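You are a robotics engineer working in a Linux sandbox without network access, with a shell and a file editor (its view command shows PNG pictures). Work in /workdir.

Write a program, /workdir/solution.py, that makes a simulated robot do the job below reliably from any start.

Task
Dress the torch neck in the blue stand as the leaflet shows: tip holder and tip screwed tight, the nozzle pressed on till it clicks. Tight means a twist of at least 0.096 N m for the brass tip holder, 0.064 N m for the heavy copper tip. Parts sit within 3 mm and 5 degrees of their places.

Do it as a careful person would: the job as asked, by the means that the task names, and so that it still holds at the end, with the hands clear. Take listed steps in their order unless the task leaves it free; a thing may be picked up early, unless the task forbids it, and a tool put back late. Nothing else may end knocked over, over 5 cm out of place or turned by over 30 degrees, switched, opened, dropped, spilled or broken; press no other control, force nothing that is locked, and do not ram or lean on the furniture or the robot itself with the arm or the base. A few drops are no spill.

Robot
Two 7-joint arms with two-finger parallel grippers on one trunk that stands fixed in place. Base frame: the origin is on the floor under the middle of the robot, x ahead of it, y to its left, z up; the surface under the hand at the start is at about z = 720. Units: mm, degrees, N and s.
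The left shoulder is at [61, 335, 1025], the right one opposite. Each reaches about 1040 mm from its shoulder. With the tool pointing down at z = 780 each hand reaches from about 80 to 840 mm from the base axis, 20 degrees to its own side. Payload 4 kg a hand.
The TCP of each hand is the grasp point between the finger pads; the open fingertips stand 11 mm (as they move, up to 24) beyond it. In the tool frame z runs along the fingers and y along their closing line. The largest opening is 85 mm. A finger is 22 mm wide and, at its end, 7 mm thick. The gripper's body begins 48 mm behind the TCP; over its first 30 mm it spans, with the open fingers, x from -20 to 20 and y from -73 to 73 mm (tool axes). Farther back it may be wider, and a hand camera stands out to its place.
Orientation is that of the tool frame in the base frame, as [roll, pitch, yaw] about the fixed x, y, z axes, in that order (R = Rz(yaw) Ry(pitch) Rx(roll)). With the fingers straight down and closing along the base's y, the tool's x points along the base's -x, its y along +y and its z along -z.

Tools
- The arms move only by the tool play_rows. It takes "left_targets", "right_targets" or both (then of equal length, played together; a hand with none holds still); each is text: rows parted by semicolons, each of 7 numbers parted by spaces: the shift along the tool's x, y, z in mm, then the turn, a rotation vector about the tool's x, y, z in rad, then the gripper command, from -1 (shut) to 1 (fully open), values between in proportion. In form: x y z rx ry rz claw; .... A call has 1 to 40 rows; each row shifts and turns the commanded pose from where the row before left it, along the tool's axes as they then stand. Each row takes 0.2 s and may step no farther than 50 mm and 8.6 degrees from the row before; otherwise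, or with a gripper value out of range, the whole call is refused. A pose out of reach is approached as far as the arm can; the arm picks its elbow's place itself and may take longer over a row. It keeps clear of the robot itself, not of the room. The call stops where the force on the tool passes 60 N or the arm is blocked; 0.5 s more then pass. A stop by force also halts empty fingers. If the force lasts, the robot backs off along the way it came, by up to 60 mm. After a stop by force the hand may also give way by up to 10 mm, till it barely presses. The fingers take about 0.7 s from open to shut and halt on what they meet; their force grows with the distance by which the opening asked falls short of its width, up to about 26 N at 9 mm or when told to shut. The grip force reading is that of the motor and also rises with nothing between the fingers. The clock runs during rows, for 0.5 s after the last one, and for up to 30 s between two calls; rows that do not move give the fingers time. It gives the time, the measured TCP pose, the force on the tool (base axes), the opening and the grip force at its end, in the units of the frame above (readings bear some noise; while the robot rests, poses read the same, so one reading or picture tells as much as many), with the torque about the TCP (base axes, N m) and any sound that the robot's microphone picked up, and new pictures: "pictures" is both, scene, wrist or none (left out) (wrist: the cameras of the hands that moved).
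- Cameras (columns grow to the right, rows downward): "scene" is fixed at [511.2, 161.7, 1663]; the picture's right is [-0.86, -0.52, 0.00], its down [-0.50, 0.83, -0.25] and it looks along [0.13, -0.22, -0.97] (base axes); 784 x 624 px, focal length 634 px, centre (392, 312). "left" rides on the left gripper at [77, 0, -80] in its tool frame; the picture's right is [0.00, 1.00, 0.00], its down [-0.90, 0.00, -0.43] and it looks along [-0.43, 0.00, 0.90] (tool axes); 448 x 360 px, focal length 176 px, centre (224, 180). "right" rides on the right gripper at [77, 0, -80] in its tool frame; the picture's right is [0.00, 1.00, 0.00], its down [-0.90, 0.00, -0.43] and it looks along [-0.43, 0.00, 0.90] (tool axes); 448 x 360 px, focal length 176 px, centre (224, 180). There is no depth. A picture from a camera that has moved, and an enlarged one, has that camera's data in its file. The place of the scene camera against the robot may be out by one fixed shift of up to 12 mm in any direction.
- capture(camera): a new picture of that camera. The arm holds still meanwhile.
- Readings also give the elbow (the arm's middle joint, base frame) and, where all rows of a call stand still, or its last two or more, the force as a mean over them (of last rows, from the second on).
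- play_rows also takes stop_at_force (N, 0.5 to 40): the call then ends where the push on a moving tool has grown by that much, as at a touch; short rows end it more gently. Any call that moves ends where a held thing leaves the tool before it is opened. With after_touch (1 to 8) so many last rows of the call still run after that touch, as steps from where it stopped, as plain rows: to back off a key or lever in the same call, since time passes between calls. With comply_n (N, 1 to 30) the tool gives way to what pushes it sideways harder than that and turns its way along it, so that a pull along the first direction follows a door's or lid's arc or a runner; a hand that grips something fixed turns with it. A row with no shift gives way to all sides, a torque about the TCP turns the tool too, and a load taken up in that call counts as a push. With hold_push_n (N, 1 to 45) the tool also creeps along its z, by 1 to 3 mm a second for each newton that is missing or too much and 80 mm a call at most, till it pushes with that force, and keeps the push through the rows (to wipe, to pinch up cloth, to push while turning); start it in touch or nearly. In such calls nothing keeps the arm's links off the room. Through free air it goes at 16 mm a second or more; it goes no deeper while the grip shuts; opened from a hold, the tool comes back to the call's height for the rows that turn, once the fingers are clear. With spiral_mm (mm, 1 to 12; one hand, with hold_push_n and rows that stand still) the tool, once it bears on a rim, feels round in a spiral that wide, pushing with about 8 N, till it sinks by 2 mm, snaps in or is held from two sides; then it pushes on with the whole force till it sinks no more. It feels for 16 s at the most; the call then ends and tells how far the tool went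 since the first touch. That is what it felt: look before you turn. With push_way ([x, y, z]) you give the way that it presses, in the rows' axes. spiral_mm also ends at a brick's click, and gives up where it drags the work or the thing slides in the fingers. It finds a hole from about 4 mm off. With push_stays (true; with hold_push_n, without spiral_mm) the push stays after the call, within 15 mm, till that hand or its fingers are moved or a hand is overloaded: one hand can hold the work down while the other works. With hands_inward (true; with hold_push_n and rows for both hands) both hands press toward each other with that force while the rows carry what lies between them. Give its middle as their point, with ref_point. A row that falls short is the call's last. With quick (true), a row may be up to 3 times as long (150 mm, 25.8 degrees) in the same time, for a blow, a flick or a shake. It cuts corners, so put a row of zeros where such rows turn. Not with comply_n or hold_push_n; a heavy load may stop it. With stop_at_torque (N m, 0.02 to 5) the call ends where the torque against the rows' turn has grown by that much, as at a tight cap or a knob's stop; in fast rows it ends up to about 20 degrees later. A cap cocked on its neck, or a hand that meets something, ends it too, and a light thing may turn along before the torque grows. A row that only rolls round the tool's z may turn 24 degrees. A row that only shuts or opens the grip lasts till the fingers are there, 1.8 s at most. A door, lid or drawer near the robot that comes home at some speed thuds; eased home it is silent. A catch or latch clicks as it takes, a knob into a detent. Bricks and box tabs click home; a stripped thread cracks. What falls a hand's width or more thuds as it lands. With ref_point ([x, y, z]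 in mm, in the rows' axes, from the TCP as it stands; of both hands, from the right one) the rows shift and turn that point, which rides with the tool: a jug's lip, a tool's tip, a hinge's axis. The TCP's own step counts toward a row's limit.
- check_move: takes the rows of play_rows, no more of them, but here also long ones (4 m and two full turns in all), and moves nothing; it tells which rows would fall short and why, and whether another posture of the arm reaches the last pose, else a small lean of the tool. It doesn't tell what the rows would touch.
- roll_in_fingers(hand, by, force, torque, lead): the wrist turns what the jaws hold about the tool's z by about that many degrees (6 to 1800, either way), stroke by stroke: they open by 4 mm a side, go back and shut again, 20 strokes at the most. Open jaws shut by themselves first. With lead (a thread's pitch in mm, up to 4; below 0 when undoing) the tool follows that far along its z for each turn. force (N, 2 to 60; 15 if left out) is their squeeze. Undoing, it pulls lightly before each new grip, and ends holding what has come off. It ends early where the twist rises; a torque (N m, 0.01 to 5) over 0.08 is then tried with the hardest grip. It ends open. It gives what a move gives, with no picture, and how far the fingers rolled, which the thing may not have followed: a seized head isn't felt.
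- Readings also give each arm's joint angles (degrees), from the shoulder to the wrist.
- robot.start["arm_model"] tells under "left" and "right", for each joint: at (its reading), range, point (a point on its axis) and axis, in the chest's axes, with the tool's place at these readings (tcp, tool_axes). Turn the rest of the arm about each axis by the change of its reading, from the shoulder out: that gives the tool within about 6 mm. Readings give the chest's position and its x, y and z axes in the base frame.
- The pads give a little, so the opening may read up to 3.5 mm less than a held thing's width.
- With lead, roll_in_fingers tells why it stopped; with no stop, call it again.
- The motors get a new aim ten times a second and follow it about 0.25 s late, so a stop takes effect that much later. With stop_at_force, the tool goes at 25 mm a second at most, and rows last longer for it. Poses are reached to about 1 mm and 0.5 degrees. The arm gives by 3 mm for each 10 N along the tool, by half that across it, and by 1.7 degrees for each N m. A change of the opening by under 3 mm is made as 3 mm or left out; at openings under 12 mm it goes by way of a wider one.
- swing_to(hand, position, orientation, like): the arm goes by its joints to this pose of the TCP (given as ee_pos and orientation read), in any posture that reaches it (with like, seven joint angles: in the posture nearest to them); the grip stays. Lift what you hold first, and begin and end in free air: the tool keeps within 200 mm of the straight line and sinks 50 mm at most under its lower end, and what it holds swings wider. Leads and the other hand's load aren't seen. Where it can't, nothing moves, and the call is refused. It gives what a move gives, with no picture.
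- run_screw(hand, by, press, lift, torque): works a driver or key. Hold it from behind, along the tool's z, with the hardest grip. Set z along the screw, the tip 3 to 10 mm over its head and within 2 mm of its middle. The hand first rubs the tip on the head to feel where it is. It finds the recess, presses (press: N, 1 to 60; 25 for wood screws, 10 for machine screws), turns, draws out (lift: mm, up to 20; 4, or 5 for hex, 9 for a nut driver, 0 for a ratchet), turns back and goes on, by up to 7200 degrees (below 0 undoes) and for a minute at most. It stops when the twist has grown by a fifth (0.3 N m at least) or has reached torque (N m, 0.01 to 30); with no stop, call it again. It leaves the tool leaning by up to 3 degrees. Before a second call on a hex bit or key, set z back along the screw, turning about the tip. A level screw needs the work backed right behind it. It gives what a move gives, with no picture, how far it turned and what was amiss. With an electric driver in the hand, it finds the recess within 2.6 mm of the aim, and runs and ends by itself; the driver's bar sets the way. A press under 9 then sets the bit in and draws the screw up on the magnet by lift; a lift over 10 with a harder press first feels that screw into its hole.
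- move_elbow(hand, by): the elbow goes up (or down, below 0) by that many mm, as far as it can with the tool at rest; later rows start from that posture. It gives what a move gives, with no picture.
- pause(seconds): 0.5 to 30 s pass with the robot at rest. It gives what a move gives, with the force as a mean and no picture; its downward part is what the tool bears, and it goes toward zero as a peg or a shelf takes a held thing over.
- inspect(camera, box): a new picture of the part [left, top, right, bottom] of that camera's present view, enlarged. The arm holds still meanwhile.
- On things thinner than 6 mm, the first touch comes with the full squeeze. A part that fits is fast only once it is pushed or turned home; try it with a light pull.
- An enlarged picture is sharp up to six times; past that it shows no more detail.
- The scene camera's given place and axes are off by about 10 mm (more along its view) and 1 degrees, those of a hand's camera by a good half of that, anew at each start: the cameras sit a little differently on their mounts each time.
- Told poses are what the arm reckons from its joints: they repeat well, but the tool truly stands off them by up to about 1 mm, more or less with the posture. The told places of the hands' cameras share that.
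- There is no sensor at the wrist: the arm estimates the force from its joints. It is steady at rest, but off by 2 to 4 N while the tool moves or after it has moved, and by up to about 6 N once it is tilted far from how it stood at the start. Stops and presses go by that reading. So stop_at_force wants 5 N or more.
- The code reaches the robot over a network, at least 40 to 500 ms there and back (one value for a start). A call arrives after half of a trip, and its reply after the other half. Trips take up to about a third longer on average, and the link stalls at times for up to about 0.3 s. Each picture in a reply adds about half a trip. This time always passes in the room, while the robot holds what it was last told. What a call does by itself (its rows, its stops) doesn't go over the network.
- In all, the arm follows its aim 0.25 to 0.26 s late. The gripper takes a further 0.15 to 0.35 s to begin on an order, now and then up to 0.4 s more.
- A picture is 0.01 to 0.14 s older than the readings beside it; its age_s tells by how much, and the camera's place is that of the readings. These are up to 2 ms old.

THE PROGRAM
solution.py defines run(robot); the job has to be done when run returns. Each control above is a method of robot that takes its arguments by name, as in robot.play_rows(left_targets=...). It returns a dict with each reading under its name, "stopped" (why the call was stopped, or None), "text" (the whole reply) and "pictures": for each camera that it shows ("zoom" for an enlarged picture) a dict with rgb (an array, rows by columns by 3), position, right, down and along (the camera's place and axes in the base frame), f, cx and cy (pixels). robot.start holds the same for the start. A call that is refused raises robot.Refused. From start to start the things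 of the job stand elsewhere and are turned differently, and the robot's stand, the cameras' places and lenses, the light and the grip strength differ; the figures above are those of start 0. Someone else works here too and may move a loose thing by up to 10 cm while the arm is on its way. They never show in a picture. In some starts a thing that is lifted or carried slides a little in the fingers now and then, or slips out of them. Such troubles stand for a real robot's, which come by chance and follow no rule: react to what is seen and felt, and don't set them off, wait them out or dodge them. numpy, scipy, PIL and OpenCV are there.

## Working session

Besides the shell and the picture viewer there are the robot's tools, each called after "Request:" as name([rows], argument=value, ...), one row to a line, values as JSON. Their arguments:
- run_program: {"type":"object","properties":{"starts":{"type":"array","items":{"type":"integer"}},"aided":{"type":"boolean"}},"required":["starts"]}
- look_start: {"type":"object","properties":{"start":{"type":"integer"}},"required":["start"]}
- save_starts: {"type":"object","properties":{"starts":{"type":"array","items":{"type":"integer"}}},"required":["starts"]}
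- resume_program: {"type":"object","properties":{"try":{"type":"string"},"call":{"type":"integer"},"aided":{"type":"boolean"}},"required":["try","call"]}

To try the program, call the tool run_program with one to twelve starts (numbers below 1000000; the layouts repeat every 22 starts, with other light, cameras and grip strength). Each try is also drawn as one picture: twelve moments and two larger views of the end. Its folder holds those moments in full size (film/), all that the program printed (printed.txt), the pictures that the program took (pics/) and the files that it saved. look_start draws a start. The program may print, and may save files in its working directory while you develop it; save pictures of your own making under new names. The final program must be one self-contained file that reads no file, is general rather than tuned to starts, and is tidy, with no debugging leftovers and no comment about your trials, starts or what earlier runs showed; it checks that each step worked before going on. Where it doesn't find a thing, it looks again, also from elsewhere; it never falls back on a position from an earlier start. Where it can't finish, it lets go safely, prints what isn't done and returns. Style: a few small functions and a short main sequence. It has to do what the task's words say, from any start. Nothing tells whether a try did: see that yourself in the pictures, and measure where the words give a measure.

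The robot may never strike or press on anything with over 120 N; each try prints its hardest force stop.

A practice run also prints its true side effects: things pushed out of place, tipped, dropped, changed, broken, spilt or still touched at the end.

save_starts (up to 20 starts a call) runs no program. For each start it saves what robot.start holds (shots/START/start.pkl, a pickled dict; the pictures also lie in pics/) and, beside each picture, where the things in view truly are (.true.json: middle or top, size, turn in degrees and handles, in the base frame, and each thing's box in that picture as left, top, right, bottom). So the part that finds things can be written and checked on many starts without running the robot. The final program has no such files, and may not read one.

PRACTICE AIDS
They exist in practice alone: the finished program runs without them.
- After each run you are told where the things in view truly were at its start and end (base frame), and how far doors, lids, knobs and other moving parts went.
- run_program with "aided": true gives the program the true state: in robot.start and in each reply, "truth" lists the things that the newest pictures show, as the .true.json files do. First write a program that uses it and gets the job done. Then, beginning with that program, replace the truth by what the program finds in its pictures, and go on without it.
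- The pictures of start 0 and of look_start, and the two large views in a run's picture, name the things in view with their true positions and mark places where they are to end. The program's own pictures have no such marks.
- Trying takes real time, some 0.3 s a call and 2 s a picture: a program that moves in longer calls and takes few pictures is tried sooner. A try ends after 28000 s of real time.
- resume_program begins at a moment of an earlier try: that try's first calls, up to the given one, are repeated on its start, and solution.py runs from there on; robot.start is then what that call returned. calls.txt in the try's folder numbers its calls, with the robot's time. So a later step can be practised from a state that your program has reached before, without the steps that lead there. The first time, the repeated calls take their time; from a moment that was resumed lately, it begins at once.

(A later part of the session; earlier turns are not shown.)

```bash
cd /workdir/dev; cat h_do.py dbg2.py off.py
```

```text
# ---------------------------------------------------------------- picking up and laying down

def picture(arm, shape, T):
    return arm.look(apply(T, shape.middle), (shape.high - shape.low) / 2 + 18)


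def pick_up(part, grasp):
    """Takes a last look, grips the part and lifts it; gives its pose in the tool frame."""
    arm, shape, T = grasp.arm, part.shape, grasp.part
    arm.swing(lookout(grasp.tool))
    arm.grip(grasp.width + 2 * GAP)
    views = [picture(arm, shape, T)]
    hover = shifted(along(grasp.tool, -25 * Z), 45 * Z)
    arm.move(arm.cleared(hover))
    arm.move(hover)
    views.append(picture(arm, shape, T))
    T, quality = fit(views, shape, T, 3, slack=(2, 2, 2), tilt=(0.05,) * 3)
    shift = apply(T, shape.middle) - apply(grasp.part, shape.middle)
    note("hover", part.name, quality, shift)  #D
    if quality < 0.45:
        keep("hover", part.name, views, T)  #D
        raise Trouble(f"the {part.name} is no longer where it was seen")
    tool = shifted(grasp.tool, shift)
    if not arm.feel(along(tool, -25 * Z), 9, 5):
        arm.settle(along(tool, -25 * Z))
        if not arm.feel(tool, 7, 1.5):
            arm.settle(tool)
    note("down", part.name, arm.pose[:3, 3] - tool[:3, 3], arm.force, arm.width)  #D
    if np.linalg.norm(arm.pose[:3, 3] - tool[:3, 3]) > 2:
        raise Trouble(f"the fingers met something beside the {part.name}")
    views.append(picture(arm, shape, T))
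    T, quality = fit(views, shape, T, slack=(1, 1, 1), tilt=(0.05,) * 3)
    keep("pick", part.name, views, T)  #D
    arm.grip(0)
    note("gripped", part.name, quality, arm.width, grasp.width, apply(np.linalg.inv(arm.pose) @ T, shape.middle))  #D
    if not -4 < arm.width - grasp.width < 2:
        arm.grip(grasp.width + 2 * GAP)
        raise Trouble(f"the fingers missed the {part.name}")
    held = np.linalg.inv(arm.pose) @ T
    arm.load, arm.grasp = apply(held, shape.surface()), grasp
    arm.move(shifted(arm.aim, 30 * Z), 6)
    return held


def in_hand(arm, part, held):
    """The held part's pose in the tool frame as the camera shows it now: between the pads it can slide and tilt."""
    shape = part.shape
    middle = apply(held, shape.middle) * [1, 0, 1]
    held = along(frame(middle, held[:3, 2] * [1, 0, 1], held[:3, 0]), -shape.middle)
    view, before = picture(arm, shape, arm.pose @ held), arm.pose @ held
    limits = dict(tilt=(0.01, 0.2, 0.01), axes=arm.pose[:3, :3])
    guesses = [(arm.pose @ shifted(spin(Y, by), middle) @ shifted(held, -middle), 8) for by in (0, -12, 12)]
    T, quality = best_of(fit([view], shape, T, search, (3, 0.2, 3), **limits) for T, search in [(before, 0)] + guesses)
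    slid = np.linalg.norm(view.project(T[:3, 3]) - view.project(before[:3, 3])) / view.scale(T[:3, 3])
    loose = apply(np.linalg.inv(arm.pose) @ T, shape.middle) - middle  #D
    if slid < 1:
        T, _ = fit([view], shape, before, slack=(0.3 + slid, 0.2, 0.3 + slid), **limits)
    note("in hand", part.name, quality, slid, loose, apply(np.linalg.inv(arm.pose) @ T, shape.middle) - middle, angle(T[:3, 2], before[:3, 2]), arm.width)  #D
    keep("inhand", part.name, [view], T)  #D
    if quality < 0.25:
        raise Trouble(f"the {part.name} has shifted in the fingers")
    held = np.linalg.inv(arm.pose) @ T
    arm.load = apply(held, shape.surface())
    return held


def lay_down(job, arm):
    """Lays the held part on a bare patch of the table, turned so that it is easy to take again; gives the place."""
    spot = free_spot(job, arm)
    ways = np.column_stack([arm.grasp.tool[:3, 0], arm.grasp.part[:3, 2]])
    for by in sorted(range(0, 360, 20), key=lambda by: -(arm.outward(spot) @ spin(Z, by)[:3, :3] @ ways).min()):
        T = spin(Z, by) @ pose(arm.grasp.tool[:3, :3], 0)
        points = apply(T, np.vstack([arm.load, fingers(arm.width)]))
        T = shifted(T, spot - np.r_[apply(T, arm.load).mean(0)[:2], points[:, 2].min()])
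        if arm.reaches(T, shifted(T, 70 * Z), arm.cleared(T)):
            break
    arm.swing(T)
    if not arm.feel(shifted(T, 10 * Z), 9, 8):
        arm.feel(shifted(T, -5 * Z), 5, 1)
    note("laid", spot, arm.pose[2, 3] - T[2, 3])  #D
    arm.grip(arm.width + 2 * GAP + 3)
    arm.move(along(arm.aim, -25 * Z), 5)
    return spot + 8 * Z


def roll_clear(arm, part, T, tree):
    """Rolls a lying part away from what it lies against, under the shut fingertips; gives its new place."""
    middle, across = apply(T, part.shape.middle), unit(np.cross(T[:3, 2], Z))
    away = max(across, -across, key=lambda way: tree.query(middle + 22 * way + 3 * Z)[0])
    surface = apply(T, part.shape.surface())
    crest = surface[surface[:, 2] > surface[:, 2].max() - 0.6].mean(0)
    tools = [along(frame(crest - 3 * away, slope * arm.outward(middle) - Z, way), -FINGERTIP * Z)
             for slope in (0, 0.15, 0.3, 0.6) for way in (away, -away)]
    tool = next((tool for tool in tools if arm.reaches(tool, shifted(tool, 70 * Z))), tools[-1])
    arm.swing(tool)
    arm.grip(0)
    if arm.feel(shifted(tool, 10 * Z), 9, 6) or not arm.feel(shifted(tool, -8 * Z), 5, 1):
        raise Trouble(f"the fingers could not get at the {part.name}")
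    note("rolling", arm.pose[2, 3] - tool[2, 3], arm.force)  #D
    arm.feel(shifted(arm.aim, 22 * away - Z), 12, 1)
    arm.move(shifted(arm.aim, 15 * Z), 2)
    return middle + 11 * away


def let_go(job, part):
    """Lays down the part if a hand still holds it, or else opens the fingers and draws them back."""
    for arm in job.arms:
        if arm.load is not None:
            job.seen[part.name] = lay_down(job, arm)
        elif arm.cleared(arm.aim)[2, 3] > arm.aim[2, 3] + 1:
            arm.grip(max(arm.opening, arm.width + 6))
            arm.move(along(arm.aim, -30 * Z), 8)


# ---------------------------------------------------------------- work on the neck

TRIALS = [(0, 0), (1, 0), (-1, 0), (0, 1), (0, -1), (0, 0), (2, 0), (-2, 0),
          (1.5, 1.3), (-1.5, -1.3), (1.5, -1.3), (-1.5, 1.3)]   # where to feel for the way in


def aim_at_neck(job, arm, poses):
    """Measures the neck anew from these poses, the arm standing much as it will for the work; gives the views."""
    arm.swing(poses[0])
    views = []
    for T in poses:
        arm.move(T)
        views.append(picture(arm, job.stack, job.neck))
    guess = pose(np.eye(3), np.r_[job.neck[:2, 3], arm.collar])
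    T, quality = fit(views, job.stack, guess, 5, slack=(3, 3, 0.01 if job.loose else 1), tilt=(0.001,) * 3)
    note("neck", arm.name, T[:3, 3], quality)  #D
    keep("neck", "", views, T)  #D
    if quality < 0.33:
        job.neck, job.stale = None, True
        raise Trouble("the neck is not where it was")
    job.neck = pose(np.eye(3), T[:3, 3])
    return views


def upright(job, arm, part, held):
    """The tool pose, headed as planned, that stands the held part on its perch."""
    T, planned = np.linalg.inv(held), arm.grasp.placing
    by = np.arctan2(planned[1, 1], planned[0, 1]) - np.arctan2(T[1, 1], T[0, 1])
    tool = shifted(spin(Z, np.degrees(by)) @ T, job.on_neck(part.perch))
    if arm.spare_reach(shifted(tool, job.rise(part) * Z)) < 0 or apply(tool, BODY)[:, 2].min() < job.on_neck(-10)[2]:
        raise Trouble(f"the {part.name} has turned in the fingers")
    return tool


def lower(job, arm, part, held):
    """Lowers the held part until it is on its perch or sinks no more; gives its height on the neck."""
    heights = [(arm.pose @ held)[2, 3] - job.neck[2, 3]]
    goal = shifted(arm.aim, Z * (part.perch - 5 - heights[0]))
    while len(heights) < 2 or part.perch + 1.5 < heights[-1] < heights[-2] - 0.8:
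        arm.feel(goal, 5, 1.2)
        heights.append((arm.pose @ held)[2, 3] - job.neck[2, 3])
    note("lowered", part.name, np.array(heights), (arm.pose @ held)[:2, 3] - job.neck[:2, 3], arm.force)  #D
    return heights[-1]


def set_on(job, arm, part, held):
    """Lowers the held part over or into what is on the neck, feeling for the way in, and lets go of it."""
    aim_at_neck(job, arm, stations(arm, upright(job, arm, part, held), job.rise(part)))
    held = in_hand(arm, part, held)
    tool = upright(job, arm, part, held)
    arm.move_over(shifted(tool, job.rise(part) * Z))
    across, height = tool[:3, 1], job.fitted.high + 1
    for ahead, aside in TRIALS:
        arm.settle(shifted(tool, ahead * np.cross(across, Z) + aside * across + Z * (height + 4 - part.perch)))
        height = lower(job, arm, part, held)
        if height < part.entry:
            arm.grip(diameter(part) + 10)
            job.loose, job.height = part, part.perch
            arm.clear = arm.other.clear = max(CLEAR, job.on_neck(height + part.shape.high + 15)[2])
            arm.move(along(arm.aim, -50 * Z), 10)
            return
        arm.move(shifted(arm.aim, 5 * Z))
    raise Trouble(f"the {part.name} would not go on")


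def over_neck(job, arm, lean, degrees, height):
    """The tool over the neck, turned so far from outward, with its lowest fingertip at a height."""
    T = spin(Z, degrees) @ frame(0, -Z, arm.outward(job.on_neck(0))) @ spin(Y, lean)
    return shifted(T, job.on_neck(height) - np.r_[apply(T, 14 * Z)[:2], apply(T, fingers(14))[:, 2].min()])


def stance(job, height):
    """The arm, the lean and the half stroke with which to work on the neck from above."""
    for lean, half in ((0, 90), (10, 60), (18, 60), (18, 30), (28, 30), (38, 30)):
        for arm in job.nearer(job.on_neck(0)), job.nearer(job.on_neck(0)).other:
            if arm.reaches(*(over_neck(job, arm, lean, turned, height + 25) for turned in (-half, 0, half))):
                return arm, lean, half
    raise Lost("the neck is out of reach")


def height_on_neck(job, part):
    """How high the loose part sits on the neck, as the camera shows it; if it is cocked, its higher side."""
    arm, shape = next((arm for arm in job.arms if not arm.parked), job.arms[0]), part.shape
    views = aim_at_neck(job, arm, stations(arm, over_neck(job, arm, 15, 0, job.stack.high), 10))
    turns = [spin(Z, by) for by in (0, 20, 40)] if shape.hexagon else [np.eye(4)]
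    turns += [spin(heading(way), 14) for way in range(0, 360, 60) if part.poses is RINGS]
    starts = [shifted(job.neck @ T, Z * height) for height in np.arange(part.seat, job.fitted.high + 3, 3) for T in turns]
    T, quality = best_of(fit(views, shape, T, slack=(1, 1, 3), tilt=(0.03,) * 3) for T in starts)
    note("sits", part.name, T[:3, 3] - job.neck[:3, 3], angle(T[:3, 2], Z), quality, truth(part.name))  #D
    keep("sits", part.name, views, T)  #D
    if quality < 0.35:
        job.loose, job.stale = None, True
        raise Trouble(f"the {part.name} is not on the neck")
    job.height = T[2, 3] + 10 * np.hypot(*T[2, :2]) - job.neck[2, 3]
    return job.height


def screw_tight(job, part):
    """Runs the part home by its round body, on which the pads slip in the end; a hexagon is then nipped up."""
    thread = part.thread
    arm, lean, half = stance(job, thread.height)
    opening = 2 * part.shape.outline[:, 1].max() + 11

    def tool(turned, height):
        return over_neck(job, arm, lean, turned, height + thread.lead * turned / 360)

    def sweep(start, end, height):
        arm.follow([tool(turned, height) for turned in np.linspace(start, end, int(abs(start - end) / 8) + 2)[1:]])

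    def stroke(start, end, height):
        """Grips, turns and lets go; gives the twist that went out of the wrist as it did."""
        arm.settle(tool(start, height))
        arm.grip(0)
        if arm.width < 8:
            raise Trouble(f"the fingers missed the {part.name}")
        f0 = arm.force  #D
        sweep(start, end, height)
        twist, w = arm.twist, arm.width  #D
        twist = arm.twist
        arm.grip(opening)
        strokes.append(f"{twist - arm.twist:.2f}/{w:.1f}/{np.linalg.norm(f0[:2]):.0f}")  #D
        return twist - arm.twist

    aim_at_neck(job, arm, stations(arm, tool(0, thread.height), 40))
    arm.grip(opening)
    arm.move_over(tool(0, thread.height + 45))
    arm.settle(tool(0, thread.height))
    now = 0
    for _ in range(int(((part.perch - part.seat) / thread.lead * 360 + thread.extra) / (2 * half))):
        sweep(now, half, thread.height)
        stroke(half, -half, thread.height)
        now = -half
    sweep(now, 0, thread.height)
    note("screwed", part.name, arm.name, lean, half, " ".join(strokes)); strokes.clear()  #D
    tight = not part.shape.hexagon
    for nip in range(30 * (not tight)):
        start = 30 - 5 * nip % 60
        tight = stroke(start, start - 5, part.seat + 2.5) > thread.twist
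        if tight:
            break
    note("nipped", tight, " ".join(strokes)); strokes.clear()  #D
    arm.move(shifted(arm.aim, 50 * Z), 10)
    return tight


def press_home(job, part):
    """Presses on the nozzle's rim with the fingertips until it clicks; tells whether it did."""
    arm, lean, _ = stance(job, part.shape.high + 10)
    aim_at_neck(job, arm, stations(arm, over_neck(job, arm, lean, 0, part.shape.high), 30))
    tool = over_neck(job, arm, lean, 0, part.shape.high)
    tips = apply(tool, fingers(12))
    tool = shifted(tool, job.on_neck(part.shape.high) - tips[tips[:, 2] < tips[:, 2].min() + 0.3].mean(0))
    arm.grip(12)
    arm.move_over(shifted(tool, 40 * Z))
    arm.feel(shifted(tool, -3 * Z), 5, 1.5)
    before, clicked = arm.force[2], False
    for _ in range(40):
        clicked |= "click" in arm.follow([shifted(arm.aim, -Z)])["text"]
        note("press", arm.pose[2, 3] - tool[2, 3], arm.force[2] - before, arm.force[:2], clicked)  #D
        if arm.force[2] - before > 35:
            break
    arm.move(shifted(tool, 40 * Z), 10)
    return clicked


# ---------------------------------------------------------------- the job

def fetch(job, part, failed):
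    """Finds the part and sets it on the neck, or, if it lies badly for that, first brings it to lie better."""
    T, tree = find_part(job, part)
    grasps = []
    for arm in job.nearer(T[:3, 3]), job.nearer(T[:3, 3]).other:
        if all(grasp.cost > 3 for grasp in grasps):
            grasps += filter(None, [choose_grasp(arm, part, T, tree, job.on_neck(part.perch), job.rise(part), failed)])
    grasp = min(grasps, key=lambda grasp: grasp.cost, default=None)
    note("grasp", [(g.arm.name, round(float(g.cost), 2), bool(g.direct), round(angle(g.tool[:3, 2], -Z)), round(angle(g.tool[:3, 2], -g.part[:3, 2]))) for g in grasps])  #D
    if abs(T[2, 2]) < 0.5 and (not grasp or grasp.cost > 8):
        job.seen[part.name] = roll_clear(job.nearer(T[:3, 3]), part, T, tree)
        return
    if not grasp:
        raise Trouble(f"the fingers can't get at the {part.name}")
    failed.append(grasp.tool)
    held = pick_up(part, grasp)
    failed.pop()
    if grasp.direct:
        set_on(job, grasp.arm, part, held)
    else:
        job.seen[part.name] = lay_down(job, grasp.arm)


def fasten(job, part):
    """Screws or presses the loose part home, and checks that it sits."""
    height = height_on_neck(job, part)
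    if height > part.perch + (25 if part.shape is NOZZLE else 2.5):
        job.loose, job.seen[part.name] = None, job.on_neck(height) + part.shape.middle
        raise Trouble(f"the {part.name} is stuck {height - part.perch:.0f} mm too high")
    if part.thread or part.shape is NOZZLE:
        done = screw_tight(job, part) if part.thread else press_home(job, part)
        job.height = part.seat
        if height_on_neck(job, part) > part.seat + 2.5 or not done:
            if part.shape is NOZZLE: raise Lost("probe")  #D
            raise Trouble(f"the {part.name} is not home yet")
    job.fitted, job.loose = piled(job.fitted, part.shape, part.seat), None


def fit_part(job, part):
    """Brings a part to the neck and makes it fast; after a mishap it lets go, looks and tries again."""
    failed = []
    for _ in range(9):
        try:
            let_go(job, part)
            if job.neck is None:
                find_neck(job)
            if not job.loose:
                fetch(job, part, failed)
            if job.loose:
                return fasten(job, part)
        except job.mishaps as mishap:
            print(f"Trying again with the {part.name}: {mishap}")
            note("trouble", mishap, truth(part.name), tb())  #D
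            if SPY.n > LIMIT: break  #D
    raise Lost(f"the {part.name} could not be fitted")


def run(robot):
    robot = spy(robot)  #D
    job, to_do = Job(robot), list(PARTS)
    restore(job, to_do)  #D
    try:
        for arm in job.arms:
            arm.unfold()
        while to_do:
            fit_part(job, to_do[0])
            note("DONE", to_do[0].name, truth(to_do[0].name)); store(job, to_do)  #D
            to_do.pop(0)
    except (Lost, *job.mishaps) as reason:
        print(f"Not done: {', '.join(part.name for part in to_do)}, as {reason}.")
        note(reason, tb())  #D
        with suppress(*job.mishaps):
            let_go(job, to_do[0])
    for arm in job.arms:
        with suppress(*job.mishaps):
            arm.park()


import pickle, time, sys, traceback, os, glob
np.set_printoptions(precision=2, suppress=True, linewidth=200)
SPY = None; strokes = []; LOG = open("log.txt", "w", buffering=1); CALLS = open("trace.txt", "w", buffering=1); LIMIT = 1150
class Spy:
    def __init__(s, robot):
        s.r=robot; s.start=robot.start; s.Refused=robot.Refused; s.n=0; s.truth={}; s.last=robot.start; s.state=None
        if 'arm_model' not in s.start:
            k=os.getcwd().split('start')[-1]
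            f=min((f for f in glob.glob(f'/workdir/runs/*_start{k}/state*.pkl')),key=lambda f:(round(abs(pickle.load(open(f,'rb'))['time']-s.last['time']),1),-os.path.getmtime(f)))
            s.state=pickle.load(open(f,'rb'));s.n=s.state['n'];print('restored',f,s.state['time'],s.last['time'])
            s.start=s.state['start']
    def __getattr__(s,name):
        f=getattr(s.r,name)
        def g(**k):
            s.n+=1
            try: r=f(**k)
            except s.Refused as e:
                print(s.n,name,'REFUSED',e,str(k)[:300],file=CALLS);s.n-=1;raise
            if 'time' in r: s.last=r
            h=k.get('hand') or ('left' if 'left_targets' in k else 'right' if 'right_targets' in k else None)
            if h: print(s.n,name,h,r['time'],r[h+'_ee_pos'],r[h+'_orientation'],'F',r[h+'_force'],'w',r[h+'_width'],'J',r[h+'_joint angles'],r[h+'_elbow'],r.get('stopped') or '',file=CALLS)
            for t in r.get('truth') or []: s.truth[t['name'].split()[-1]]=t
            for l in r['text'].split('\n'):
                if any(w in l for w in ('sound','click','thud','crack','heard')): note('HEARD',l[:200],{a:r[a] for a in r if 'sound' in a})
            if r.get('stopped') and not k.get('stop_at_force') and not k.get('stop_at_torque'): note('STOPPED',name,r['stopped'])
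            return r
        return g
def spy(robot):
    global SPY
    SPY=Spy(robot);return SPY
def note(*a):
    print(f"[{SPY.n} {SPY.last.get('time',0):.0f}s]",*[round(float(v),2) if isinstance(v,(float,np.floating)) else v for v in a],file=LOG)
def truth(n):
    t=SPY.truth.get(n);return t and (t['centre'],t.get('tilt'))
def tb(): return ' '.join(f'{f.name}:{f.lineno}' for f in traceback.extract_tb(sys.exc_info()[2]))
def dump(p): return dict(rgb=np.uint8(np.clip(p.rgb,0,255)),told=p.told,sway=p.sway,f=p.f,centre=p.centre,hand=p.arm.name,errors=p.arm.errors,white=p.arm.white,tool=p.arm.pose)
def keep(tag,name,views,T):
    pickle.dump(dict(T=T,truth=SPY.truth.get(name),views=[dump(v.picture) for v in views]),open(f'k{SPY.n:04d}_{tag}_{name}.pkl','wb'))
FIELDS=('errors','collar','white','clear','parked','aim','opening')
def store(job,to_do):
    import resource;note('rss',resource.getrusage(0).ru_maxrss//1024,'cpu',time.process_time())
    pickle.dump(dict(time=SPY.last['time'],n=SPY.n,start=SPY.start,done=7-len(to_do),neck=job.neck,seen=job.seen,stale=job.stale,pan=[dump(v) for v in job.panoramas],arms=[{k:getattr(a,k) for k in FIELDS} for a in job.arms]),open(f'state{SPY.n:04d}.pkl','wb'))
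def restore(job,to_do):
    s=SPY.state
    if not s: return
    r=SPY.pause(seconds=.5)
    for a,d in zip(job.arms,s['arms']):
        a.__dict__.update(d);a.read(r);a.unfold=lambda:None
    job.neck,job.seen,job.stale=s['neck'],s['seen'],s['stale'];job.panoramas=[Picture(p['rgb'],p['f'],p['centre'],a,p['told'],p['sway']) for p,a in zip(s['pan'],job.arms)]
    for _ in range(s['done']):
        p=to_do.pop(0);job.fitted=piled(job.fitted,p.shape,p.seat)
import os
os.environ['OMP_NUM_THREADS']='1'
exec(''.join(open(f'/workdir/dev/{n}.py').read() for n in os.environ.get('MODS','a_base b_arm c_fit d_parts e_obst f_plan').split()))
import json,glob,sys,pickle,time,re
from PIL import Image
np.set_printoptions(precision=2,suppress=True,linewidth=180)
class RB: pass
def arms_of(s=0):
    rb=RB();rb.start=pickle.load(open(f'/workdir/shots/{s}/start.pkl','rb'))
    A={n:Arm(rb,n) for n in ('left','right')};A['left'].other,A['right'].other=A['right'],A['left'];return A
def trace(run):
    tr=[]
    for l in open(f'/workdir/runs/{run}/trace.txt'):
        g=re.findall(r'\[([^\]]*)\]',l)
        if len(g)>=4 and 'REFUSED' not in l:
            v=[np.array(eval('['+x+']'),float) for x in g[:4]]
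            tr.append((l.split()[2],pose(Rotation.from_euler('xyz',v[1],degrees=True).as_matrix(),v[0]),np.radians(v[3])))
    return tr
def load(f):
    p=json.load(open(f.replace('.png','.json')));p['rgb']=np.array(Image.open(f).convert('RGB'));return p
def oldpic(p,arm,tr):
    told=frame(*(np.array(p[k],float) for k in ("position","along","right")));tool=told@np.linalg.inv(CAMERA)
    arm.joints=min((t for t in tr if t[0]==arm.name),key=lambda t:np.linalg.norm((t[1]-tool)[:3,3])+100*np.linalg.norm((t[1]-tool)[:3,:3]))[2]
    return Picture(p['rgb'],p['f'],np.array([p['cx'],p['cy']])-.5,arm,told,np.hstack([np.eye(6),arm.sway(told)]))
def kept(f,A):
    d=pickle.load(open(f,'rb'));vs=[]
    for p in d['views']:
        a=A[p['hand']];a.errors=p['errors'];a.white=p['white'];vs.append(View(Picture(p['rgb'],p['f'],p['centre'],a,p['told'],p['sway'])))
    return d,vs
def draw(view,items,k=2):
    im=cv2.resize(np.clip(np.float32(view.picture.rgb),0,255).astype(np.uint8),None,fx=k,fy=k,interpolation=cv2.INTER_CUBIC)
    for shape,T in items:
        for p in view.outline(shape,T,0.8)[2]:
            cv2.circle(im,tuple(np.round(((p+.5)*k-.5)*16).astype(int)),16,(0,255,0),-1,cv2.LINE_AA,4)
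    return im
def sheet(ims,cols,f='/tmp/a.png'):
    ims=ims+[ims[0]*0]*(-len(ims)%cols)
    Image.fromarray(np.vstack([np.hstack(ims[i:i+cols]) for i in range(0,len(ims),cols)])).save(f)
def note(*a): pass
def keep(*a): pass
```

```bash
cd /workdir/runs; for s in 0 1; do echo "=== $s"; awk '/DONE tip/{f=1} f' 029_start$s/log.txt | cut -c1-230 | head -110; done
```

```text
=== 0
[909 1522s] DONE tip ([603.0, -108.0, 861.0], 0)
[909 1522s] rss 353 cpu 136.6
[909 1522s] candidates nozzle [(0.56, 667.0, -239.0), (0.58, 419.0, 138.0), (0.56, 476.0, 275.0), (0.55, 500.0, -519.0), (0.55, 450.0, 110.0)]
[934 1574s] identify nozzle [ 667.46 -238.51  730.  ] [ 667.39 -237.23  744.83] [ 0.79 -0.62  0.  ] {'nozzle': 0.67}
[934 1574s] grasp [('right', 2.11, True, 6, 90)]
[943 1601s] hover nozzle 0.74 [-0.07  0.3  -0.24]
[948 1610s] down nozzle [-0.27  0.08 -0.26] [ 1.8 -1.4  1.8] 32.9
[951 1614s] gripped nozzle 0.67 26.9 26.9 [-13.09   0.34  19.03]
[965 1638s] neck right [ 603.43 -108.82  796.43] 0.59
[967 1639s] in hand nozzle 0.75 2.34 [-1.62  0.06 -1.23] [-1.62  0.06 -1.23] 0.24 26.0
[976 1661s] lowered nozzle [87.5  19.46 19.05] [-0.21 -0.13] [ 1.7 -0.3 -1.2]
[989 1682s] neck right [ 603.76 -108.99  797.28] 0.41
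[989 1682s] sits nozzle [-0.05  0.62 16.73] 1.99 0.59 ([604.0, -109.0, 859.0], 3)
[995 1690s] neck right [ 603.82 -109.12  797.28] 0.35
[999 1699s] press 18.3 0.7 [2.8 0.2] False
[1000 1700s] press 17.2 1.2 [ 1.9 -0.7] False
[1001 1701s] press 17.0 1.9 [ 4.2 -0.9] False
[1002 1702s] press 17.0 2.7 [ 4.1 -1. ] False
[1003 1702s] press 15.3 4.0 [ 3.3 -1.9] False
[1004 1703s] press 14.1 4.5 [ 2.2 -0.6] False
[1005 1704s] press 13.9 5.6 [ 2.1 -0.6] False
[1006 1705s] press 13.9 5.7 [ 2.2 -0.7] False
[1007 1706s] press 13.4 6.7 [ 1.9 -0.6] False
[1008 1707s] press 12.99 8.1 [ 1.6 -0.7] False
[1009 1708s] press 13.0 8.4 [ 0.8 -0.4] False
[1010 1709s] press 13.0 9.4 [ 0.7 -0.3] False
[1011 1710s] press 12.69 11.0 [ 0.5 -0.4] False
[1012 1710s] press 12.69 12.5 [1.1 0. ] False
[1013 1711s] press 12.59 14.0 [ 1.1 -0.7] False
[1014 1712s] press 12.39 15.1 [ 0.3 -0.6] False
[1015 1713s] press 11.19 13.9 [ 0.7 -1.1] False
[1016 1714s] press 10.89 15.5 [ 1.  -1.5] False
[1017 1715s] press 10.69 16.7 [ 0.4 -0.6] False
[1018 1716s] press 10.29 16.2 [ 1.1 -2. ] False
[1019 1717s] press 5.09 11.5 [ 2.6 -0.4] False
[1020 1718s] press 4.59 12.1 [ 2.3 -0.3] False
[1021 1718s] press 3.99 12.2 [ 2.2 -0.4] False
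[1022 1719s] press 3.49 12.1 [ 2.2 -0.4] False
[1023 1720s] HEARD heard: snap {}
[1023 1720s] press 1.69 12.0 [ 2.3 -0.3] False
[1024 1721s] press 1.69 13.3 [1.5 0.1] False
[1025 1722s] press 1.69 14.6 [ 1.7 -0.6] False
[1026 1723s] press 1.69 16.1 [ 0.8 -0.2] False
[1027 1724s] press 1.59 17.5 [ 0.9 -0.9] False
[1028 1725s] press 1.59 18.8 [ 0.  -0.6] False
[1029 1726s] press 1.59 20.3 [ 0.1 -1.2] False
[1030 1727s] press 1.49 21.6 [ 0.3 -0.4] False
[1031 1728s] press 1.49 22.8 [-0.2 -0.4] False
[1032 1728s] press 1.49 24.2 [-0.6 -0.6] False
[1033 1730s] press 1.49 25.6 [-1.  -0.8] False
[1034 1730s] press 1.49 26.9 [-1.5 -0.9] False
[1035 1732s] press 1.79 30.2 [-1.3 -0.6] False
[1036 1733s] press 1.69 31.1 [-2.8 -0.8] False
[1037 1734s] press 1.69 32.7 [-3.2 -1. ] False
[1038 1734s] press 1.69 34.2 [-3.7 -1.3] False
[1039 1736s] STOPPED play_rows stopped in row 5 (right hand): the held thing left the tool; the commanded pose is now the measured one
[1039 1736s] trouble the right arm met something ([603.0, -107.0, 840.0], 1) fit_part:1345 fasten:1326 press_home:1290 move:248
[1047 1744s] neck right [ 603.44 -107.99  797.28] 0.22
[1047 1744s] trouble the neck is not where it was ([603.0, -107.0, 840.0], 1) fit_part:1345 fasten:1321 height_on_neck:1212 aim_at_neck:1148
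[1078 1762s] neck candidate 0.6 [ 606.57 -113.25  844.39]
[1116 1836s] calibrated right [ 603.24 -108.29  781.23] 0.66 [ 0.26 -3.66 -3.63] [-0.24 -0.22  0.16  0.01  0.04 -0.08 -0.03  0.07  0.07 -0.01] 11
[1116 1836s] neck candidate 0.46 [ 525.37 -159.81  844.39]
[1146 1889s] calibrated right [ 528.45 -156.51  771.75] 0.13 [ 0.26 -3.66 -3.63] [-0.24 -0.22  0.16  0.01  0.04 -0.08 -0.03  0.07  0.07 -0.01] 9
[1180 1916s] neck candidate 0.47 [610.15 -95.72 844.39]
[1218 1992s] calibrated right [ 603.39 -108.51  785.85] 0.43 [ 0.26 -3.66 -3.63] [-0.24 -0.22  0.16  0.01  0.04 -0.08 -0.03  0.07  0.07 -0.01] 11
[1260 2073s] calibrated left [ 602.6  -107.68  780.68] 0.63 [2.44 0.18 2.54] [-0.74  0.07 -0.15 -0.   -0.    0.    0.07 -0.06 -0.07 -0.  ] 11
[1260 2073s] neck candidate 0.43 [626.87 -99.71 844.39]
[1299 2148s] calibrated right [628.29 -98.35 792.09] 0.16 [ 0.26 -3.66 -3.63] [-0.24 -0.22  0.16  0.01  0.04 -0.08 -0.03  0.07  0.07 -0.01] 11
[1330 2167s] neck candidate 0.52 [494.33 429.67 844.39]
[1331 2175s] trouble it found no way there; nothing moved ([603.0, -107.0, 840.0], 1) fit_part:1341 find_neck:925 locate_neck:903 calibration_views:896 swing:312 hop:277 g:1389 call:67 _answer:53
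[1331 2175s] the nozzle could not be fitted run:1361 fit_part:1350
=== 1
[738 1308s] DONE tip ([635.0, -127.0, 861.0], 0)
[738 1308s] rss 354 cpu 142.13
[738 1308s] candidates nozzle [(0.63, 728.0, -380.0), (0.57, 438.0, 138.0), (0.57, 413.0, 170.0), (0.57, 401.0, -25.0), (0.57, 442.0, 453.0)]
[763 1361s] identify nozzle [ 728.36 -380.04  730.  ] [ 726.36 -375.15  737.89] [-0.39 -0.89 -0.23] {'nozzle': 0.62}
[763 1361s] grasp [('right', 0.66, True, 20, 84)]
[772 1389s] hover nozzle 0.67 [-0.52 -0.87  2.43]
[780 1401s] down nozzle [-0.25 -0.35  0.17] [-0.4 -1.1  0.3] 32.9
[783 1404s] gripped nozzle 0.53 26.8 26.9 [-1.75 -0.15 18.81]
[796 1427s] neck right [ 635.45 -126.73  797.11] 0.59
[798 1428s] in hand nozzle 0.74 0.95 [-0.88 -0.23  1.48] [-0.83 -0.23  1.42] 2.23 26.8
[807 1454s] lowered nozzle [88.07 20.78 17.64 16.67 13.54 13.48] [-0.42 -0.79] [ 0.4 -2.8  1.5]
[819 1473s] neck right [ 635.08 -127.19  797.22] 0.41
[819 1473s] sits nozzle [-0.32 -0.67 13.39] 0.46 0.82 ([635.0, -128.0, 852.0], 1)
[825 1482s] neck right [ 634.81 -127.51  797.22] 0.61
[829 1491s] press 14.19 1.3 [ 0.4 -1.2] False
[830 1492s] press 14.09 3.2 [ 0.3 -1.3] False
[831 1493s] press 14.09 4.3 [ 0.2 -1. ] False
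[832 1494s] press 13.69 5.6 [ 0.3 -1.3] False
[833 1494s] press 13.29 6.1 [ 0.5 -1.3] False
[834 1495s] press 13.19 6.5 [ 0.4 -1.3] False
[835 1496s] press 13.19 7.4 [ 0.1 -1.4] False
[836 1497s] press 13.19 9.0 [-0.3 -1.3] False
[837 1498s] press 13.09 10.2 [-0.5 -1.1] False
[838 1499s] press 13.09 10.4 [-0.1 -1.2] False
[839 1500s] press 12.19 10.2 [-1.  -1.2] False
[840 1501s] press 11.89 11.2 [-0.7 -0.9] False
[841 1502s] press 6.89 7.5 [ 0.2 -1.4] False
[842 1502s] press 6.09 6.5 [-0.6 -0.9] False
[843 1503s] press 5.69 6.9 [-0.5 -1.6] False
[844 1504s] press 4.39 6.1 [-1.4 -0.4] False
[845 1505s] press 3.99 6.4 [-1.  -0.6] False
[846 1506s] HEARD heard: snap {}
[846 1506s] press 1.89 7.2 [-0.2 -1.2] False
[847 1507s] press 1.79 7.8 [-0.5 -1.3] False
[848 1508s] press 1.69 9.2 [-1.2 -0.9] False
[849 1508s] press 1.69 10.6 [-1.9 -2. ] False
[850 1509s] press 1.69 12.1 [-2.3 -2.2] False
[851 1510s] press 1.69 13.5 [-2.8 -2.4] False
[852 1511s] press 1.69 14.8 [-3.3 -2.5] False
[853 1512s] press 1.69 16.5 [-3.8 -2.8] False
[854 1513s] press 1.59 17.7 [-4.2 -2.9] False
[855 1514s] press 1.59 19.0 [-4.5 -2.3] False
[856 1515s] press 1.59 20.3 [-5.2 -3.2] False
[857 1516s] press 1.59 21.7 [-5.5 -2.6] False
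[858 1516s] press 1.69 23.2 [-6.  -3.6] False
[859 1517s] press 1.69 24.6 [-6.2 -3. ] False
[860 1518s] press 1.69 25.8 [-5.3 -3.5] False
[861 1519s] press 1.69 27.1 [-6.8 -3.4] False
[862 1521s] press 1.69 28.0 [-5.5 -3.5] False
[863 1522s] press 1.69 27.9 [-5.1 -4.5] False
[864 1524s] press 1.69 30.2 [-5.3 -4.4] False
[865 1525s] press 0.89 30.8 [-6.2 -4.5] False
[866 1527s] trouble the right arm fell short ([636.0, -127.0, 840.0], 1) fit_part:1345 fasten:1326 press_home:1286 follow:243
[868 1531s] trouble the right arm fell short ([635.0, -128.0, 840.0], 0) fit_part:1339 let_go:1126 move:247 follow:243
[876 1540s] neck right [ 635.52 -127.41  797.22] 0.28
[876 1540s] trouble the neck is not where it was ([635.0, -128.0, 840.0], 0) fit_part:1345 fasten:1321 height_on_neck:1212 aim_at_neck:1148
[907 1558s] neck candidate 0.48 [ 637.61 -131.36  842.59]
[945 1634s] calibrated right [ 635.32 -127.04  785.39] 0.69 [ 5.19 -1.52  9.39] [ 0.18  0.04 -0.26 -0.   -0.02  0.01 -0.    0.01  0.02  0.01] 11
[987 1717s] calibrated left [ 635.52 -127.66  785.3 ] 0.7 [-3.94 -3.7  -4.75] [-0.4  -0.47  0.01 -0.01  0.01 -0.    0.03 -0.01 -0.02  0.  ] 11
[993 1727s] neck left [ 635.2  -127.64  797.9 ] 0.39
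[993 1727s] sits nozzle [0.03 0.12 0.58] 0.29 0.76 ([635.0, -128.0, 840.0], 0)
[1002 1742s] neck right [ 635.29 -127.38  797.23] 0.72
[1006 1754s] press 1.49 1.2 [ 0.2 -2. ] False
[1007 1755s] press 1.49 3.1 [-0.3 -2.1] False
[1008 1756s] press 1.49 4.5 [-0.6 -2.3] False
[1009 1756s] press 1.49 5.9 [-1.1 -2.5] False
[1010 1757s] press 1.49 7.3 [-1.6 -2.7] False
[1011 1758s] press 1.49 8.7 [-1.9 -2.9] False
[1012 1759s] press 1.49 10.0 [-2.4 -3. ] False
[1013 1760s] press 1.49 11.5 [-2.7 -3.2] False
[1014 1761s] press 1.49 12.9 [-3.2 -3.5] False
[1015 1762s] press 1.49 14.0 [-2.1 -3.3] False
[1016 1762s] press 1.49 15.4 [-3.9 -3.8] False
[1017 1763s] press 1.39 16.7 [-2.9 -3.6] False
[1018 1764s] press 1.39 18.1 [-3.3 -3.8] False
[1019 1765s] press 1.39 19.6 [-3.9 -4. ] False
[1020 1766s] press 1.39 20.9 [-4.2 -4.2] False
[1021 1767s] press 1.39 22.3 [-4.7 -4.3] False
[1022 1768s] press 1.39 23.7 [-5.1 -3.7] False
[1023 1769s] press 1.39 25.0 [-5.6 -4.5] False
[1024 1770s] press 1.39 26.4 [-6.  -3.9] False
[1025 1771s] press 1.39 28.5 [-6.5 -4.2] False
[1026 1772s] press 1.39 29.9 [-6.6 -4.9] False
[1027 1774s] press 0.89 30.7 [-5.8 -4. ] False
[1028 1775s] press 1.39 32.1 [-6.6 -3.6] False
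[1029 1776s] press 1.39 33.5 [-7.  -3.7] False
[1030 1777s] press 1.29 34.8 [-7.5 -3.9] False
[1031 1778s] trouble the right arm fell short ([636.0, -127.0, 840.0], 0) fit_part:1345 fasten:1326 press_home:1286 follow:243
[1033 1783s] trouble the right arm fell short ([636.0, -127.0, 840.0], 0) fit_part:1339 let_go:1126 move:247 follow:243
[1041 1793s] neck right [ 635.3  -126.95  797.23] 0.73
[1041 1793s] sits nozzle [0.19 0.06 0.78] 0.2 0.79 ([636.0, -127.0, 840.0], 0)
[1047 1801s] neck right [ 635.6  -126.87  797.23] 0.74
[1051 1812s] press 1.79 1.0 [ 0.5 -1.1] False
[1052 1813s] press 1.79 3.0 [ 0.  -1.3] False
[1053 1814s] press 1.79 4.4 [-0.4 -1.5] False
[1054 1815s] press 1.79 5.8 [-0.8 -1.7] False
[1055 1816s] press 1.79 7.1 [-1.3 -1.9] False
[1056 1817s] press 1.79 8.5 [-1.8 -2. ] False
[1057 1818s] press 1.79 9.9 [-2.1 -2.3] False
[1058 1819s] press 1.79 11.0 [-0.9 -2.1] False
[1059 1820s] press 1.79 12.3 [-2.8 -2.6] False
[1060 1820s] press 1.79 13.6 [-1.7 -2.4] False
[1061 1821s] press 1.79 15.0 [-2.3 -2.7] False
[1062 1822s] press 1.79 16.4 [-2.7 -2.9] False
[1063 1823s] press 1.79 17.8 [-3.2 -3.1] False
[1064 1824s] press 1.69 19.1 [-3.6 -3.2] False
[1065 1825s] press 1.69 20.5 [-4.1 -3.4] False
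[1066 1826s] press 1.69 21.9 [-4.6 -3.7] False
[1067 1827s] press 1.69 23.3 [-4.9 -3. ] False
[1068 1828s] press 1.69 24.6 [-5.3 -3.8] False
```

```bash
cd /workdir/runs; for s in 2 3 5 6 7; do echo "=== $s"; awk '/DONE tip/{f=1} f' 029_start$s/log.txt | awk '/ press /{printf "%s/%s ", $4,$5; next} {print}' | cut -c1-520 | head -24; done
```

```text
=== 2
[707 1341s] DONE tip ([700.0, 54.0, 861.0], 0)
[707 1341s] rss 359 cpu 134.67
[707 1341s] candidates nozzle [(0.67, 611.0, -38.0), (0.63, 611.0, -38.0), (0.54, 444.0, 428.0), (0.54, 412.0, 474.0), (0.53, 468.0, 392.0)]
[734 1402s] identify nozzle [611.34 -37.69 730.  ] [610.98 -37.67 731.16] [ 0.95 -0.32 -0.  ] {'nozzle': 0.6}
[734 1402s] grasp [('right', 0.53, True, 9, 84)]
[743 1427s] hover nozzle 0.77 [0.23 0.25 1.69]
[751 1440s] down nozzle [ 0.32 -0.14 -0.4 ] [-5.6 -0.5 -0.1] 33.6
[754 1443s] gripped nozzle 0.76 26.4 26.9 [ 2.15  0.14 18.44]
[767 1466s] neck right [700.34  53.85 797.18] 0.59
[769 1468s] in hand nozzle 0.71 1.19 [-0.96  0.22 -0.62] [-0.96  0.22 -0.62] 0.1 26.4
[781 1496s] lowered nozzle [87.96 29.19 19.26 15.6  13.89 13.29] [-0.23 -0.03] [-4.  -0.4  1.8]
[794 1518s] neck right [700.17  53.31 796.79] 0.45
[794 1518s] sits nozzle [ 0.23  0.09 13.96] 0.43 0.8 ([700.0, 54.0, 852.0], 0)
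[803 1536s] neck left [700.11  54.05 798.35] 0.68
13.09/1.3 12.99/3.5 12.99/4.8 13.29/4.9 13.29/5.8 13.09/6.7 12.89/7.2 12.89/7.3 12.59/8.5 12.49/9.1 12.09/9.6 11.89/11.7 11.79/11.7 11.59/12.5 5.69/8.6 5.19/8.5 4.19/9.2 2.79/9.6 [825 1564s] HEARD heard: snap {}
2.09/9.0 1.39/10.2 1.39/10.1 1.39/11.6 1.39/12.8 1.39/13.9 1.39/15.0 1.39/16.1 1.39/17.1 1.29/18.4 1.29/19.5 1.29/20.7 1.29/21.8 1.29/22.8 1.29/24.1 1.29/25.2 1.29/26.4 1.29/27.5 1.29/28.6 [844 1582s] trouble the left arm fell short ([701.0, 54.0, 840.0], 0) fit_part:1345 fasten:1326 press_home:1286 follow:243
[846 1587s] trouble the left arm fell short ([699.0, 55.0, 841.0], 3) fit_part:1339 let_go:1126 move:247 follow:243
[854 1596s] neck left [699.06  54.06 798.35] 0.28
[854 1596s] trouble the neck is not where it was ([699.0, 55.0, 841.0], 3) fit_part:1345 fasten:1321 height_on_neck:1212 aim_at_neck:1148
[883 1610s] neck candidate 0.61 [697.31  42.82 842.87]
[923 1693s] calibrated right [700.31  53.64 784.67] 0.44 [-2.79  2.11 -6.61] [-0.39  0.26 -0.1  -0.   -0.   -0.02  0.04  0.02 -0.06  0.01] 11
[965 1778s] calibrated left [700.26  53.89 789.27] 0.36 [ 3.97 -1.65 -8.33] [ 0.71  0.46  0.04 -0.    0.01  0.18  0.01 -0.13  0.03  0.  ] 11
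[965 1778s] neck candidate 0.45 [697.31  58.41 842.87]
[1006 1859s] calibrated right [699.9   53.61 786.81] 0.41 [-2.79  2.11 -6.61] [-0.39  0.26 -0.1  -0.   -0.   -0.02  0.04  0.02 -0.06  0.01] 11
=== 3
[785 1332s] DONE tip ([633.0, 39.0, 861.0], 0)
[785 1332s] rss 352 cpu 128.68
[785 1332s] candidates nozzle [(0.68, 648.0, -159.0), (0.64, 427.0, 405.0), (0.58, 498.0, -341.0), (0.58, 404.0, 420.0), (0.58, 426.0, 200.0)]
[811 1386s] identify nozzle [ 648.36 -159.42  730.  ] [ 647.66 -166.47  745.67] [-1.    0.04  0.  ] {'nozzle': 0.63}
[811 1386s] grasp [('right', 4.19, False, 20, 90), ('left', 4.19, False, 20, 90)]
[820 1417s] hover nozzle 0.69 [0.01 0.4  0.4 ]
[828 1429s] down nozzle [-0.03  0.43 -0.11] [ 1.   0.  -0.6] 32.4
[831 1432s] gripped nozzle 0.67 26.5 26.9 [-42.23  -0.58  20.62]
[837 1454s] laid [660. -80. 720.] 0.14
[867 1486s] identify nozzle [660. -80. 728.] [658.24 -80.64 733.79] [ 0.47 -0.88 -0.02] {'nozzle': 0.63}
[867 1486s] grasp [('right', 5.53, False, 13, 102), ('left', 5.53, False, 13, 102)]
[875 1519s] hover nozzle 0.62 [-0.24  0.52  0.36]
[880 1528s] down nozzle [ 0.01  0.21 -0.02] [-0.6 -1.2  0.1] 32.4
[883 1531s] gripped nozzle 0.6 26.5 26.9 [-45.95  -0.17  27.4 ]
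[888 1548s] laid [660. -80. 720.] -0.01
[918 1580s] identify nozzle [660. -80. 728.] [660.18 -79.15 733.17] [ 0.47 -0.88 -0.01] {'nozzle': 0.61}
[918 1580s] grasp [('right', 5.19, False, 1, 90), ('left', 5.6, False, 8, 96)]
[927 1618s] hover nozzle 0.63 [ 0.1  -0.25  0.15]
[935 1630s] down nozzle [ 0.32 -0.75 -0.14] [-0.7 -0.3 -0.7] 32.8
[938 1633s] gripped nozzle 0.54 26.1 26.9 [45.06 -0.19 18.55]
[943 1653s] laid [660. -80. 720.] -0.22
[973 1682s] identify nozzle [660. -80. 728.] [660.03 -79.24 732.73] [ 0.95  0.31 -0.  ] {'nozzle': 0.57}
[973 1682s] grasp [('right', 3.45, False, 0, 90), ('left', 3.54, False, 6, 96)]
[981 1708s] hover nozzle 0.78 [0.45 0.37 1.72]
=== 5
[977 1622s] DONE tip ([734.0, 148.0, 861.0], 0)
[977 1622s] rss 363 cpu 175.68
[977 1622s] candidates nozzle [(0.52, 702.0, -183.0), (0.6, 431.0, 451.0), (0.59, 413.0, 472.0), (0.55, 439.0, 270.0), (0.55, 475.0, 102.0)]
[1004 1678s] identify nozzle [ 702.09 -183.48  730.  ] [ 698.18 -182.41  743.18] [ 0.99 -0.15 -0.01] {'nozzle': 0.61}
[1004 1678s] grasp [('right', 0.55, True, 0, 90)]
[1012 1700s] hover nozzle 0.63 [-0.74  0.49 -1.57]
[1017 1711s] down nozzle [-0.27  0.16  0.22] [1.7 1.6 3.3] 33.3
[1020 1714s] gripped nozzle 0.65 26.6 26.9 [-4.93 -0.81 17.96]
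[1033 1736s] neck right [734.3  147.3  796.31] 0.54
[1035 1738s] in hand nozzle 0.8 1.0 [-1.2  -0.3  -1.61] [-1.2  -0.3  -1.61] 1.98 26.6
[1043 1763s] lowered nozzle [87.94 19.75 17.89 13.67 13.54] [-1.08  0.11] [4.2 1.3 2.6]
[1056 1784s] neck right [734.89 147.5  795.8 ] 0.41
[1056 1784s] sits nozzle [-1.27  0.92  7.55] 1.09 0.47 ([733.0, 147.0, 853.0], 2)
[1065 1801s] neck left [733.12 147.18 797.04] 0.3
[1065 1801s] trouble the neck is not where it was ([733.0, 147.0, 853.0], 2) fit_part:1345 fasten:1326 press_home:1277 aim_at_neck:1148
[1095 1817s] neck candidate 0.62 [734.33 146.83 839.72]
[1136 1896s] calibrated right [734.13 147.16 802.31] 0.46 [3.04 4.78 8.54] [ 0.48 -0.18  0.19 -0.01  0.03  0.03  0.03 -0.   -0.07 -0.01] 11
[1177 1978s] calibrated left [733.02 146.66 803.39] 0.32 [1.03 1.43 7.96] [0.78 0.01 0.03 0.01 0.02 0.04 0.01 0.01 0.01 0.  ] 11
[1177 1978s] neck candidate 0.36 [671.04 107.43 839.72]
[1218 2056s] calibrated right [666.63 105.51 799.55] 0.12 [3.04 4.78 8.54] [ 0.48 -0.18  0.19 -0.01  0.03  0.03  0.03 -0.   -0.07 -0.01] 11
[1252 2082s] neck candidate 0.5 [686.57  72.66 839.72]
[1291 2158s] calibrated right [685.34  74.18 798.67] 0.12 [3.04 4.78 8.54] [ 0.48 -0.18  0.19 -0.01  0.03  0.03  0.03 -0.   -0.07 -0.01] 11
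[1291 2158s] neck candidate 0.49 [736.72 152.45 839.72]
[1331 2233s] calibrated right [734.43 147.36 801.87] 0.52 [3.04 4.78 8.54] [ 0.48 -0.18  0.19 -0.01  0.03  0.03  0.03 -0.   -0.07 -0.01] 11
=== 6
[977 1495s] DONE tip ([639.0, 60.0, 861.0], 0)
[977 1495s] rss 357 cpu 150.06
[977 1495s] candidates nozzle [(0.54, 689.0, -174.0), (0.65, 478.0, 187.0), (0.6, 478.0, 232.0), (0.6, 426.0, 206.0), (0.57, 462.0, -95.0)]
[1003 1547s] identify nozzle [ 688.96 -174.11  730.  ] [ 689.07 -173.9   732.04] [ 1.    0.06 -0.  ] {'nozzle': 0.63}
[1003 1547s] grasp [('right', 0.61, True, 6, 84)]
[1011 1570s] hover nozzle 0.58 [-0.18  0.01  0.24]
[1016 1579s] down nozzle [-0.12 -0.15 -0.34] [ 1.4 -3.   3.8] 32.4
[1019 1581s] gripped nozzle 0.68 26.9 26.9 [ 5.82  0.94 18.58]
[1033 1604s] neck right [638.76  60.25 797.09] 0.6
[1035 1605s] in hand nozzle 0.74 1.61 [-0.88  0.14 -0.41] [-0.88  0.14 -0.41] 0.99 26.5
[1046 1630s] lowered nozzle [88.07 25.1  21.23 13.52 13.12] [-0.66 -0.33] [-0.1  2.2  4. ]
[1059 1650s] neck right [638.54  60.14 797.03] 0.42
[1059 1650s] sits nozzle [-0.67 -0.43 13.81] 0.69 0.77 ([638.0, 59.0, 852.0], 1)
[1068 1665s] neck left [638.    60.27 798.11] 0.56
13.05/0.9 12.95/3.0 12.95/4.1 12.95/5.2 12.75/6.7 12.55/7.0 12.45/7.5 12.25/8.3 12.05/9.1 12.05/10.5 11.95/11.9 11.35/12.0 11.25/12.5 5.25/7.4 4.85/9.0 3.75/9.3 2.55/8.6 [1089 1688s] HEARD heard: snap {}
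1.75/10.0 1.05/9.8 0.85/11.7 0.85/13.1 0.85/14.4 0.85/15.7 0.85/17.3 0.85/18.3 0.85/19.5 0.85/20.8 0.85/22.3 0.85/23.5 0.75/24.8 0.75/25.9 0.75/27.4 0.75/28.7 0.75/29.7 0.75/31.3 0.75/32.5 0.75/33.8 [1109 1703s] trouble the left arm fell short ([639.0, 59.0, 840.0], 1) fit_part:1345 fasten:1326 press_home:1286 follow:243
[1111 1707s] trouble the left arm fell short ([638.0, 59.0, 840.0], 0) fit_part:1339 let_go:1126 move:247 follow:243
[1119 1716s] neck left [638.1   60.04 798.11] 0.21
[1119 1716s] trouble the neck is not where it was ([638.0, 59.0, 840.0], 0) fit_part:1345 fasten:1321 height_on_neck:1212 aim_at_neck:1148
[1148 1728s] neck candidate 0.46 [635.22  63.48 842.82]
[1189 1803s] calibrated right [638.18  59.77 784.03] 0.69 [-3.72 -2.67 -4.03] [ 0.08  0.42 -0.21  0.   -0.01 -0.04 -0.05  0.03  0.09  0.02] 11
[1229 1880s] calibrated left [637.88  60.26 785.25] 0.7 [ 4.02  0.23 -9.85] [-0.07  0.12 -0.01  0.   -0.01 -0.02 -0.01 -0.08 -0.    0.  ] 11
[1235 1890s] neck left [638.03  60.65 798.11] 0.29
[1235 1890s] trouble the neck is not where it was ([638.0, 59.0, 840.0], 0) fit_part:1345 fasten:1321 height_on_neck:1212 aim_at_neck:1148
=== 7
[848 1409s] DONE tip ([697.0, -42.0, 861.0], 0)
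[848 1409s] rss 345 cpu 141.89
[848 1409s] candidates nozzle [(0.68, 518.0, -231.0), (0.56, 430.0, 23.0), (0.56, 425.0, -199.0), (0.55, 427.0, 487.0), (0.54, 456.0, 139.0)]
[874 1462s] identify nozzle [ 518.21 -231.3   730.  ] [ 518.28 -230.56  731.42] [-0.38 -0.93 -0.01] {'nozzle': 0.65}
[874 1462s] grasp [('right', 1.41, True, 17, 78)]
[883 1489s] hover nozzle 0.76 [-0.32 -0.23  0.78]
[888 1498s] down nozzle [ 0.05 -0.18 -0.01] [2.4 0.8 0.8] 32.3
[891 1501s] gripped nozzle 0.74 26.0 26.9 [-5.63  0.12 20.78]
[903 1520s] neck right [696.14 -41.34 796.81] 0.61
[905 1522s] in hand nozzle 0.55 1.4 [-4.32 -0.12  0.49] [-4.32 -0.12  0.49] 1.97 26.0
[916 1547s] lowered nozzle [87.91 23.26 20.33 17.44 17.34] [-0.31  0.5 ] [2.2 0.6 0.6]
[928 1565s] neck right [696.22 -41.01 796.3 ] 0.35
[928 1565s] sits nozzle [ 0.06  0.4  10.53] 1.76 0.39 ([695.0, -42.0, 853.0], 3)
[934 1573s] neck right [694.52 -41.29 796.3 ] 0.29
[934 1573s] trouble the neck is not where it was ([695.0, -42.0, 853.0], 3) fit_part:1345 fasten:1326 press_home:1277 aim_at_neck:1148
[965 1591s] neck candidate 0.72 [694.93 -39.06 841.27]
[1005 1668s] calibrated right [695.69 -40.85 797.69] 0.4 [ 6.82 -2.14 -9.98] [ 0.2  -0.21 -0.03 -0.    0.   -0.02  0.06 -0.01 -0.06 -0.01] 11
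[1005 1668s] neck candidate 0.61 [697.31 -44.79 841.27]
[1045 1743s] calibrated right [695.73 -40.96 796.67] 0.35 [ 6.82 -2.14 -9.98] [ 0.2  -0.21 -0.03 -0.    0.   -0.02  0.06 -0.01 -0.06 -0.01] 11
[1079 1767s] neck candidate 0.66 [694.93 -47.16 841.27]
[1119 1844s] calibrated right [695.55 -40.91 796.61] 0.35 [ 6.82 -2.14 -9.98] [ 0.2  -0.21 -0.03 -0.    0.   -0.02  0.06 -0.01 -0.06 -0.01] 11
[1119 1844s] neck candidate 0.65 [693.73 -37.56 841.27]
[1159 1918s] calibrated right [695.7  -40.78 797.4 ] 0.41 [ 6.82 -2.14 -9.98] [ 0.2  -0.21 -0.03 -0.    0.   -0.02  0.06 -0.01 -0.06 -0.01] 11
[1200 1997s] calibrated left [696.22 -41.39 800.4 ] 0.38 [ 8.73  2.83 -5.56] [-0.36  0.65 -0.04  0.01  0.01  0.04 -0.05  0.01 -0.01 -0.01] 11
```

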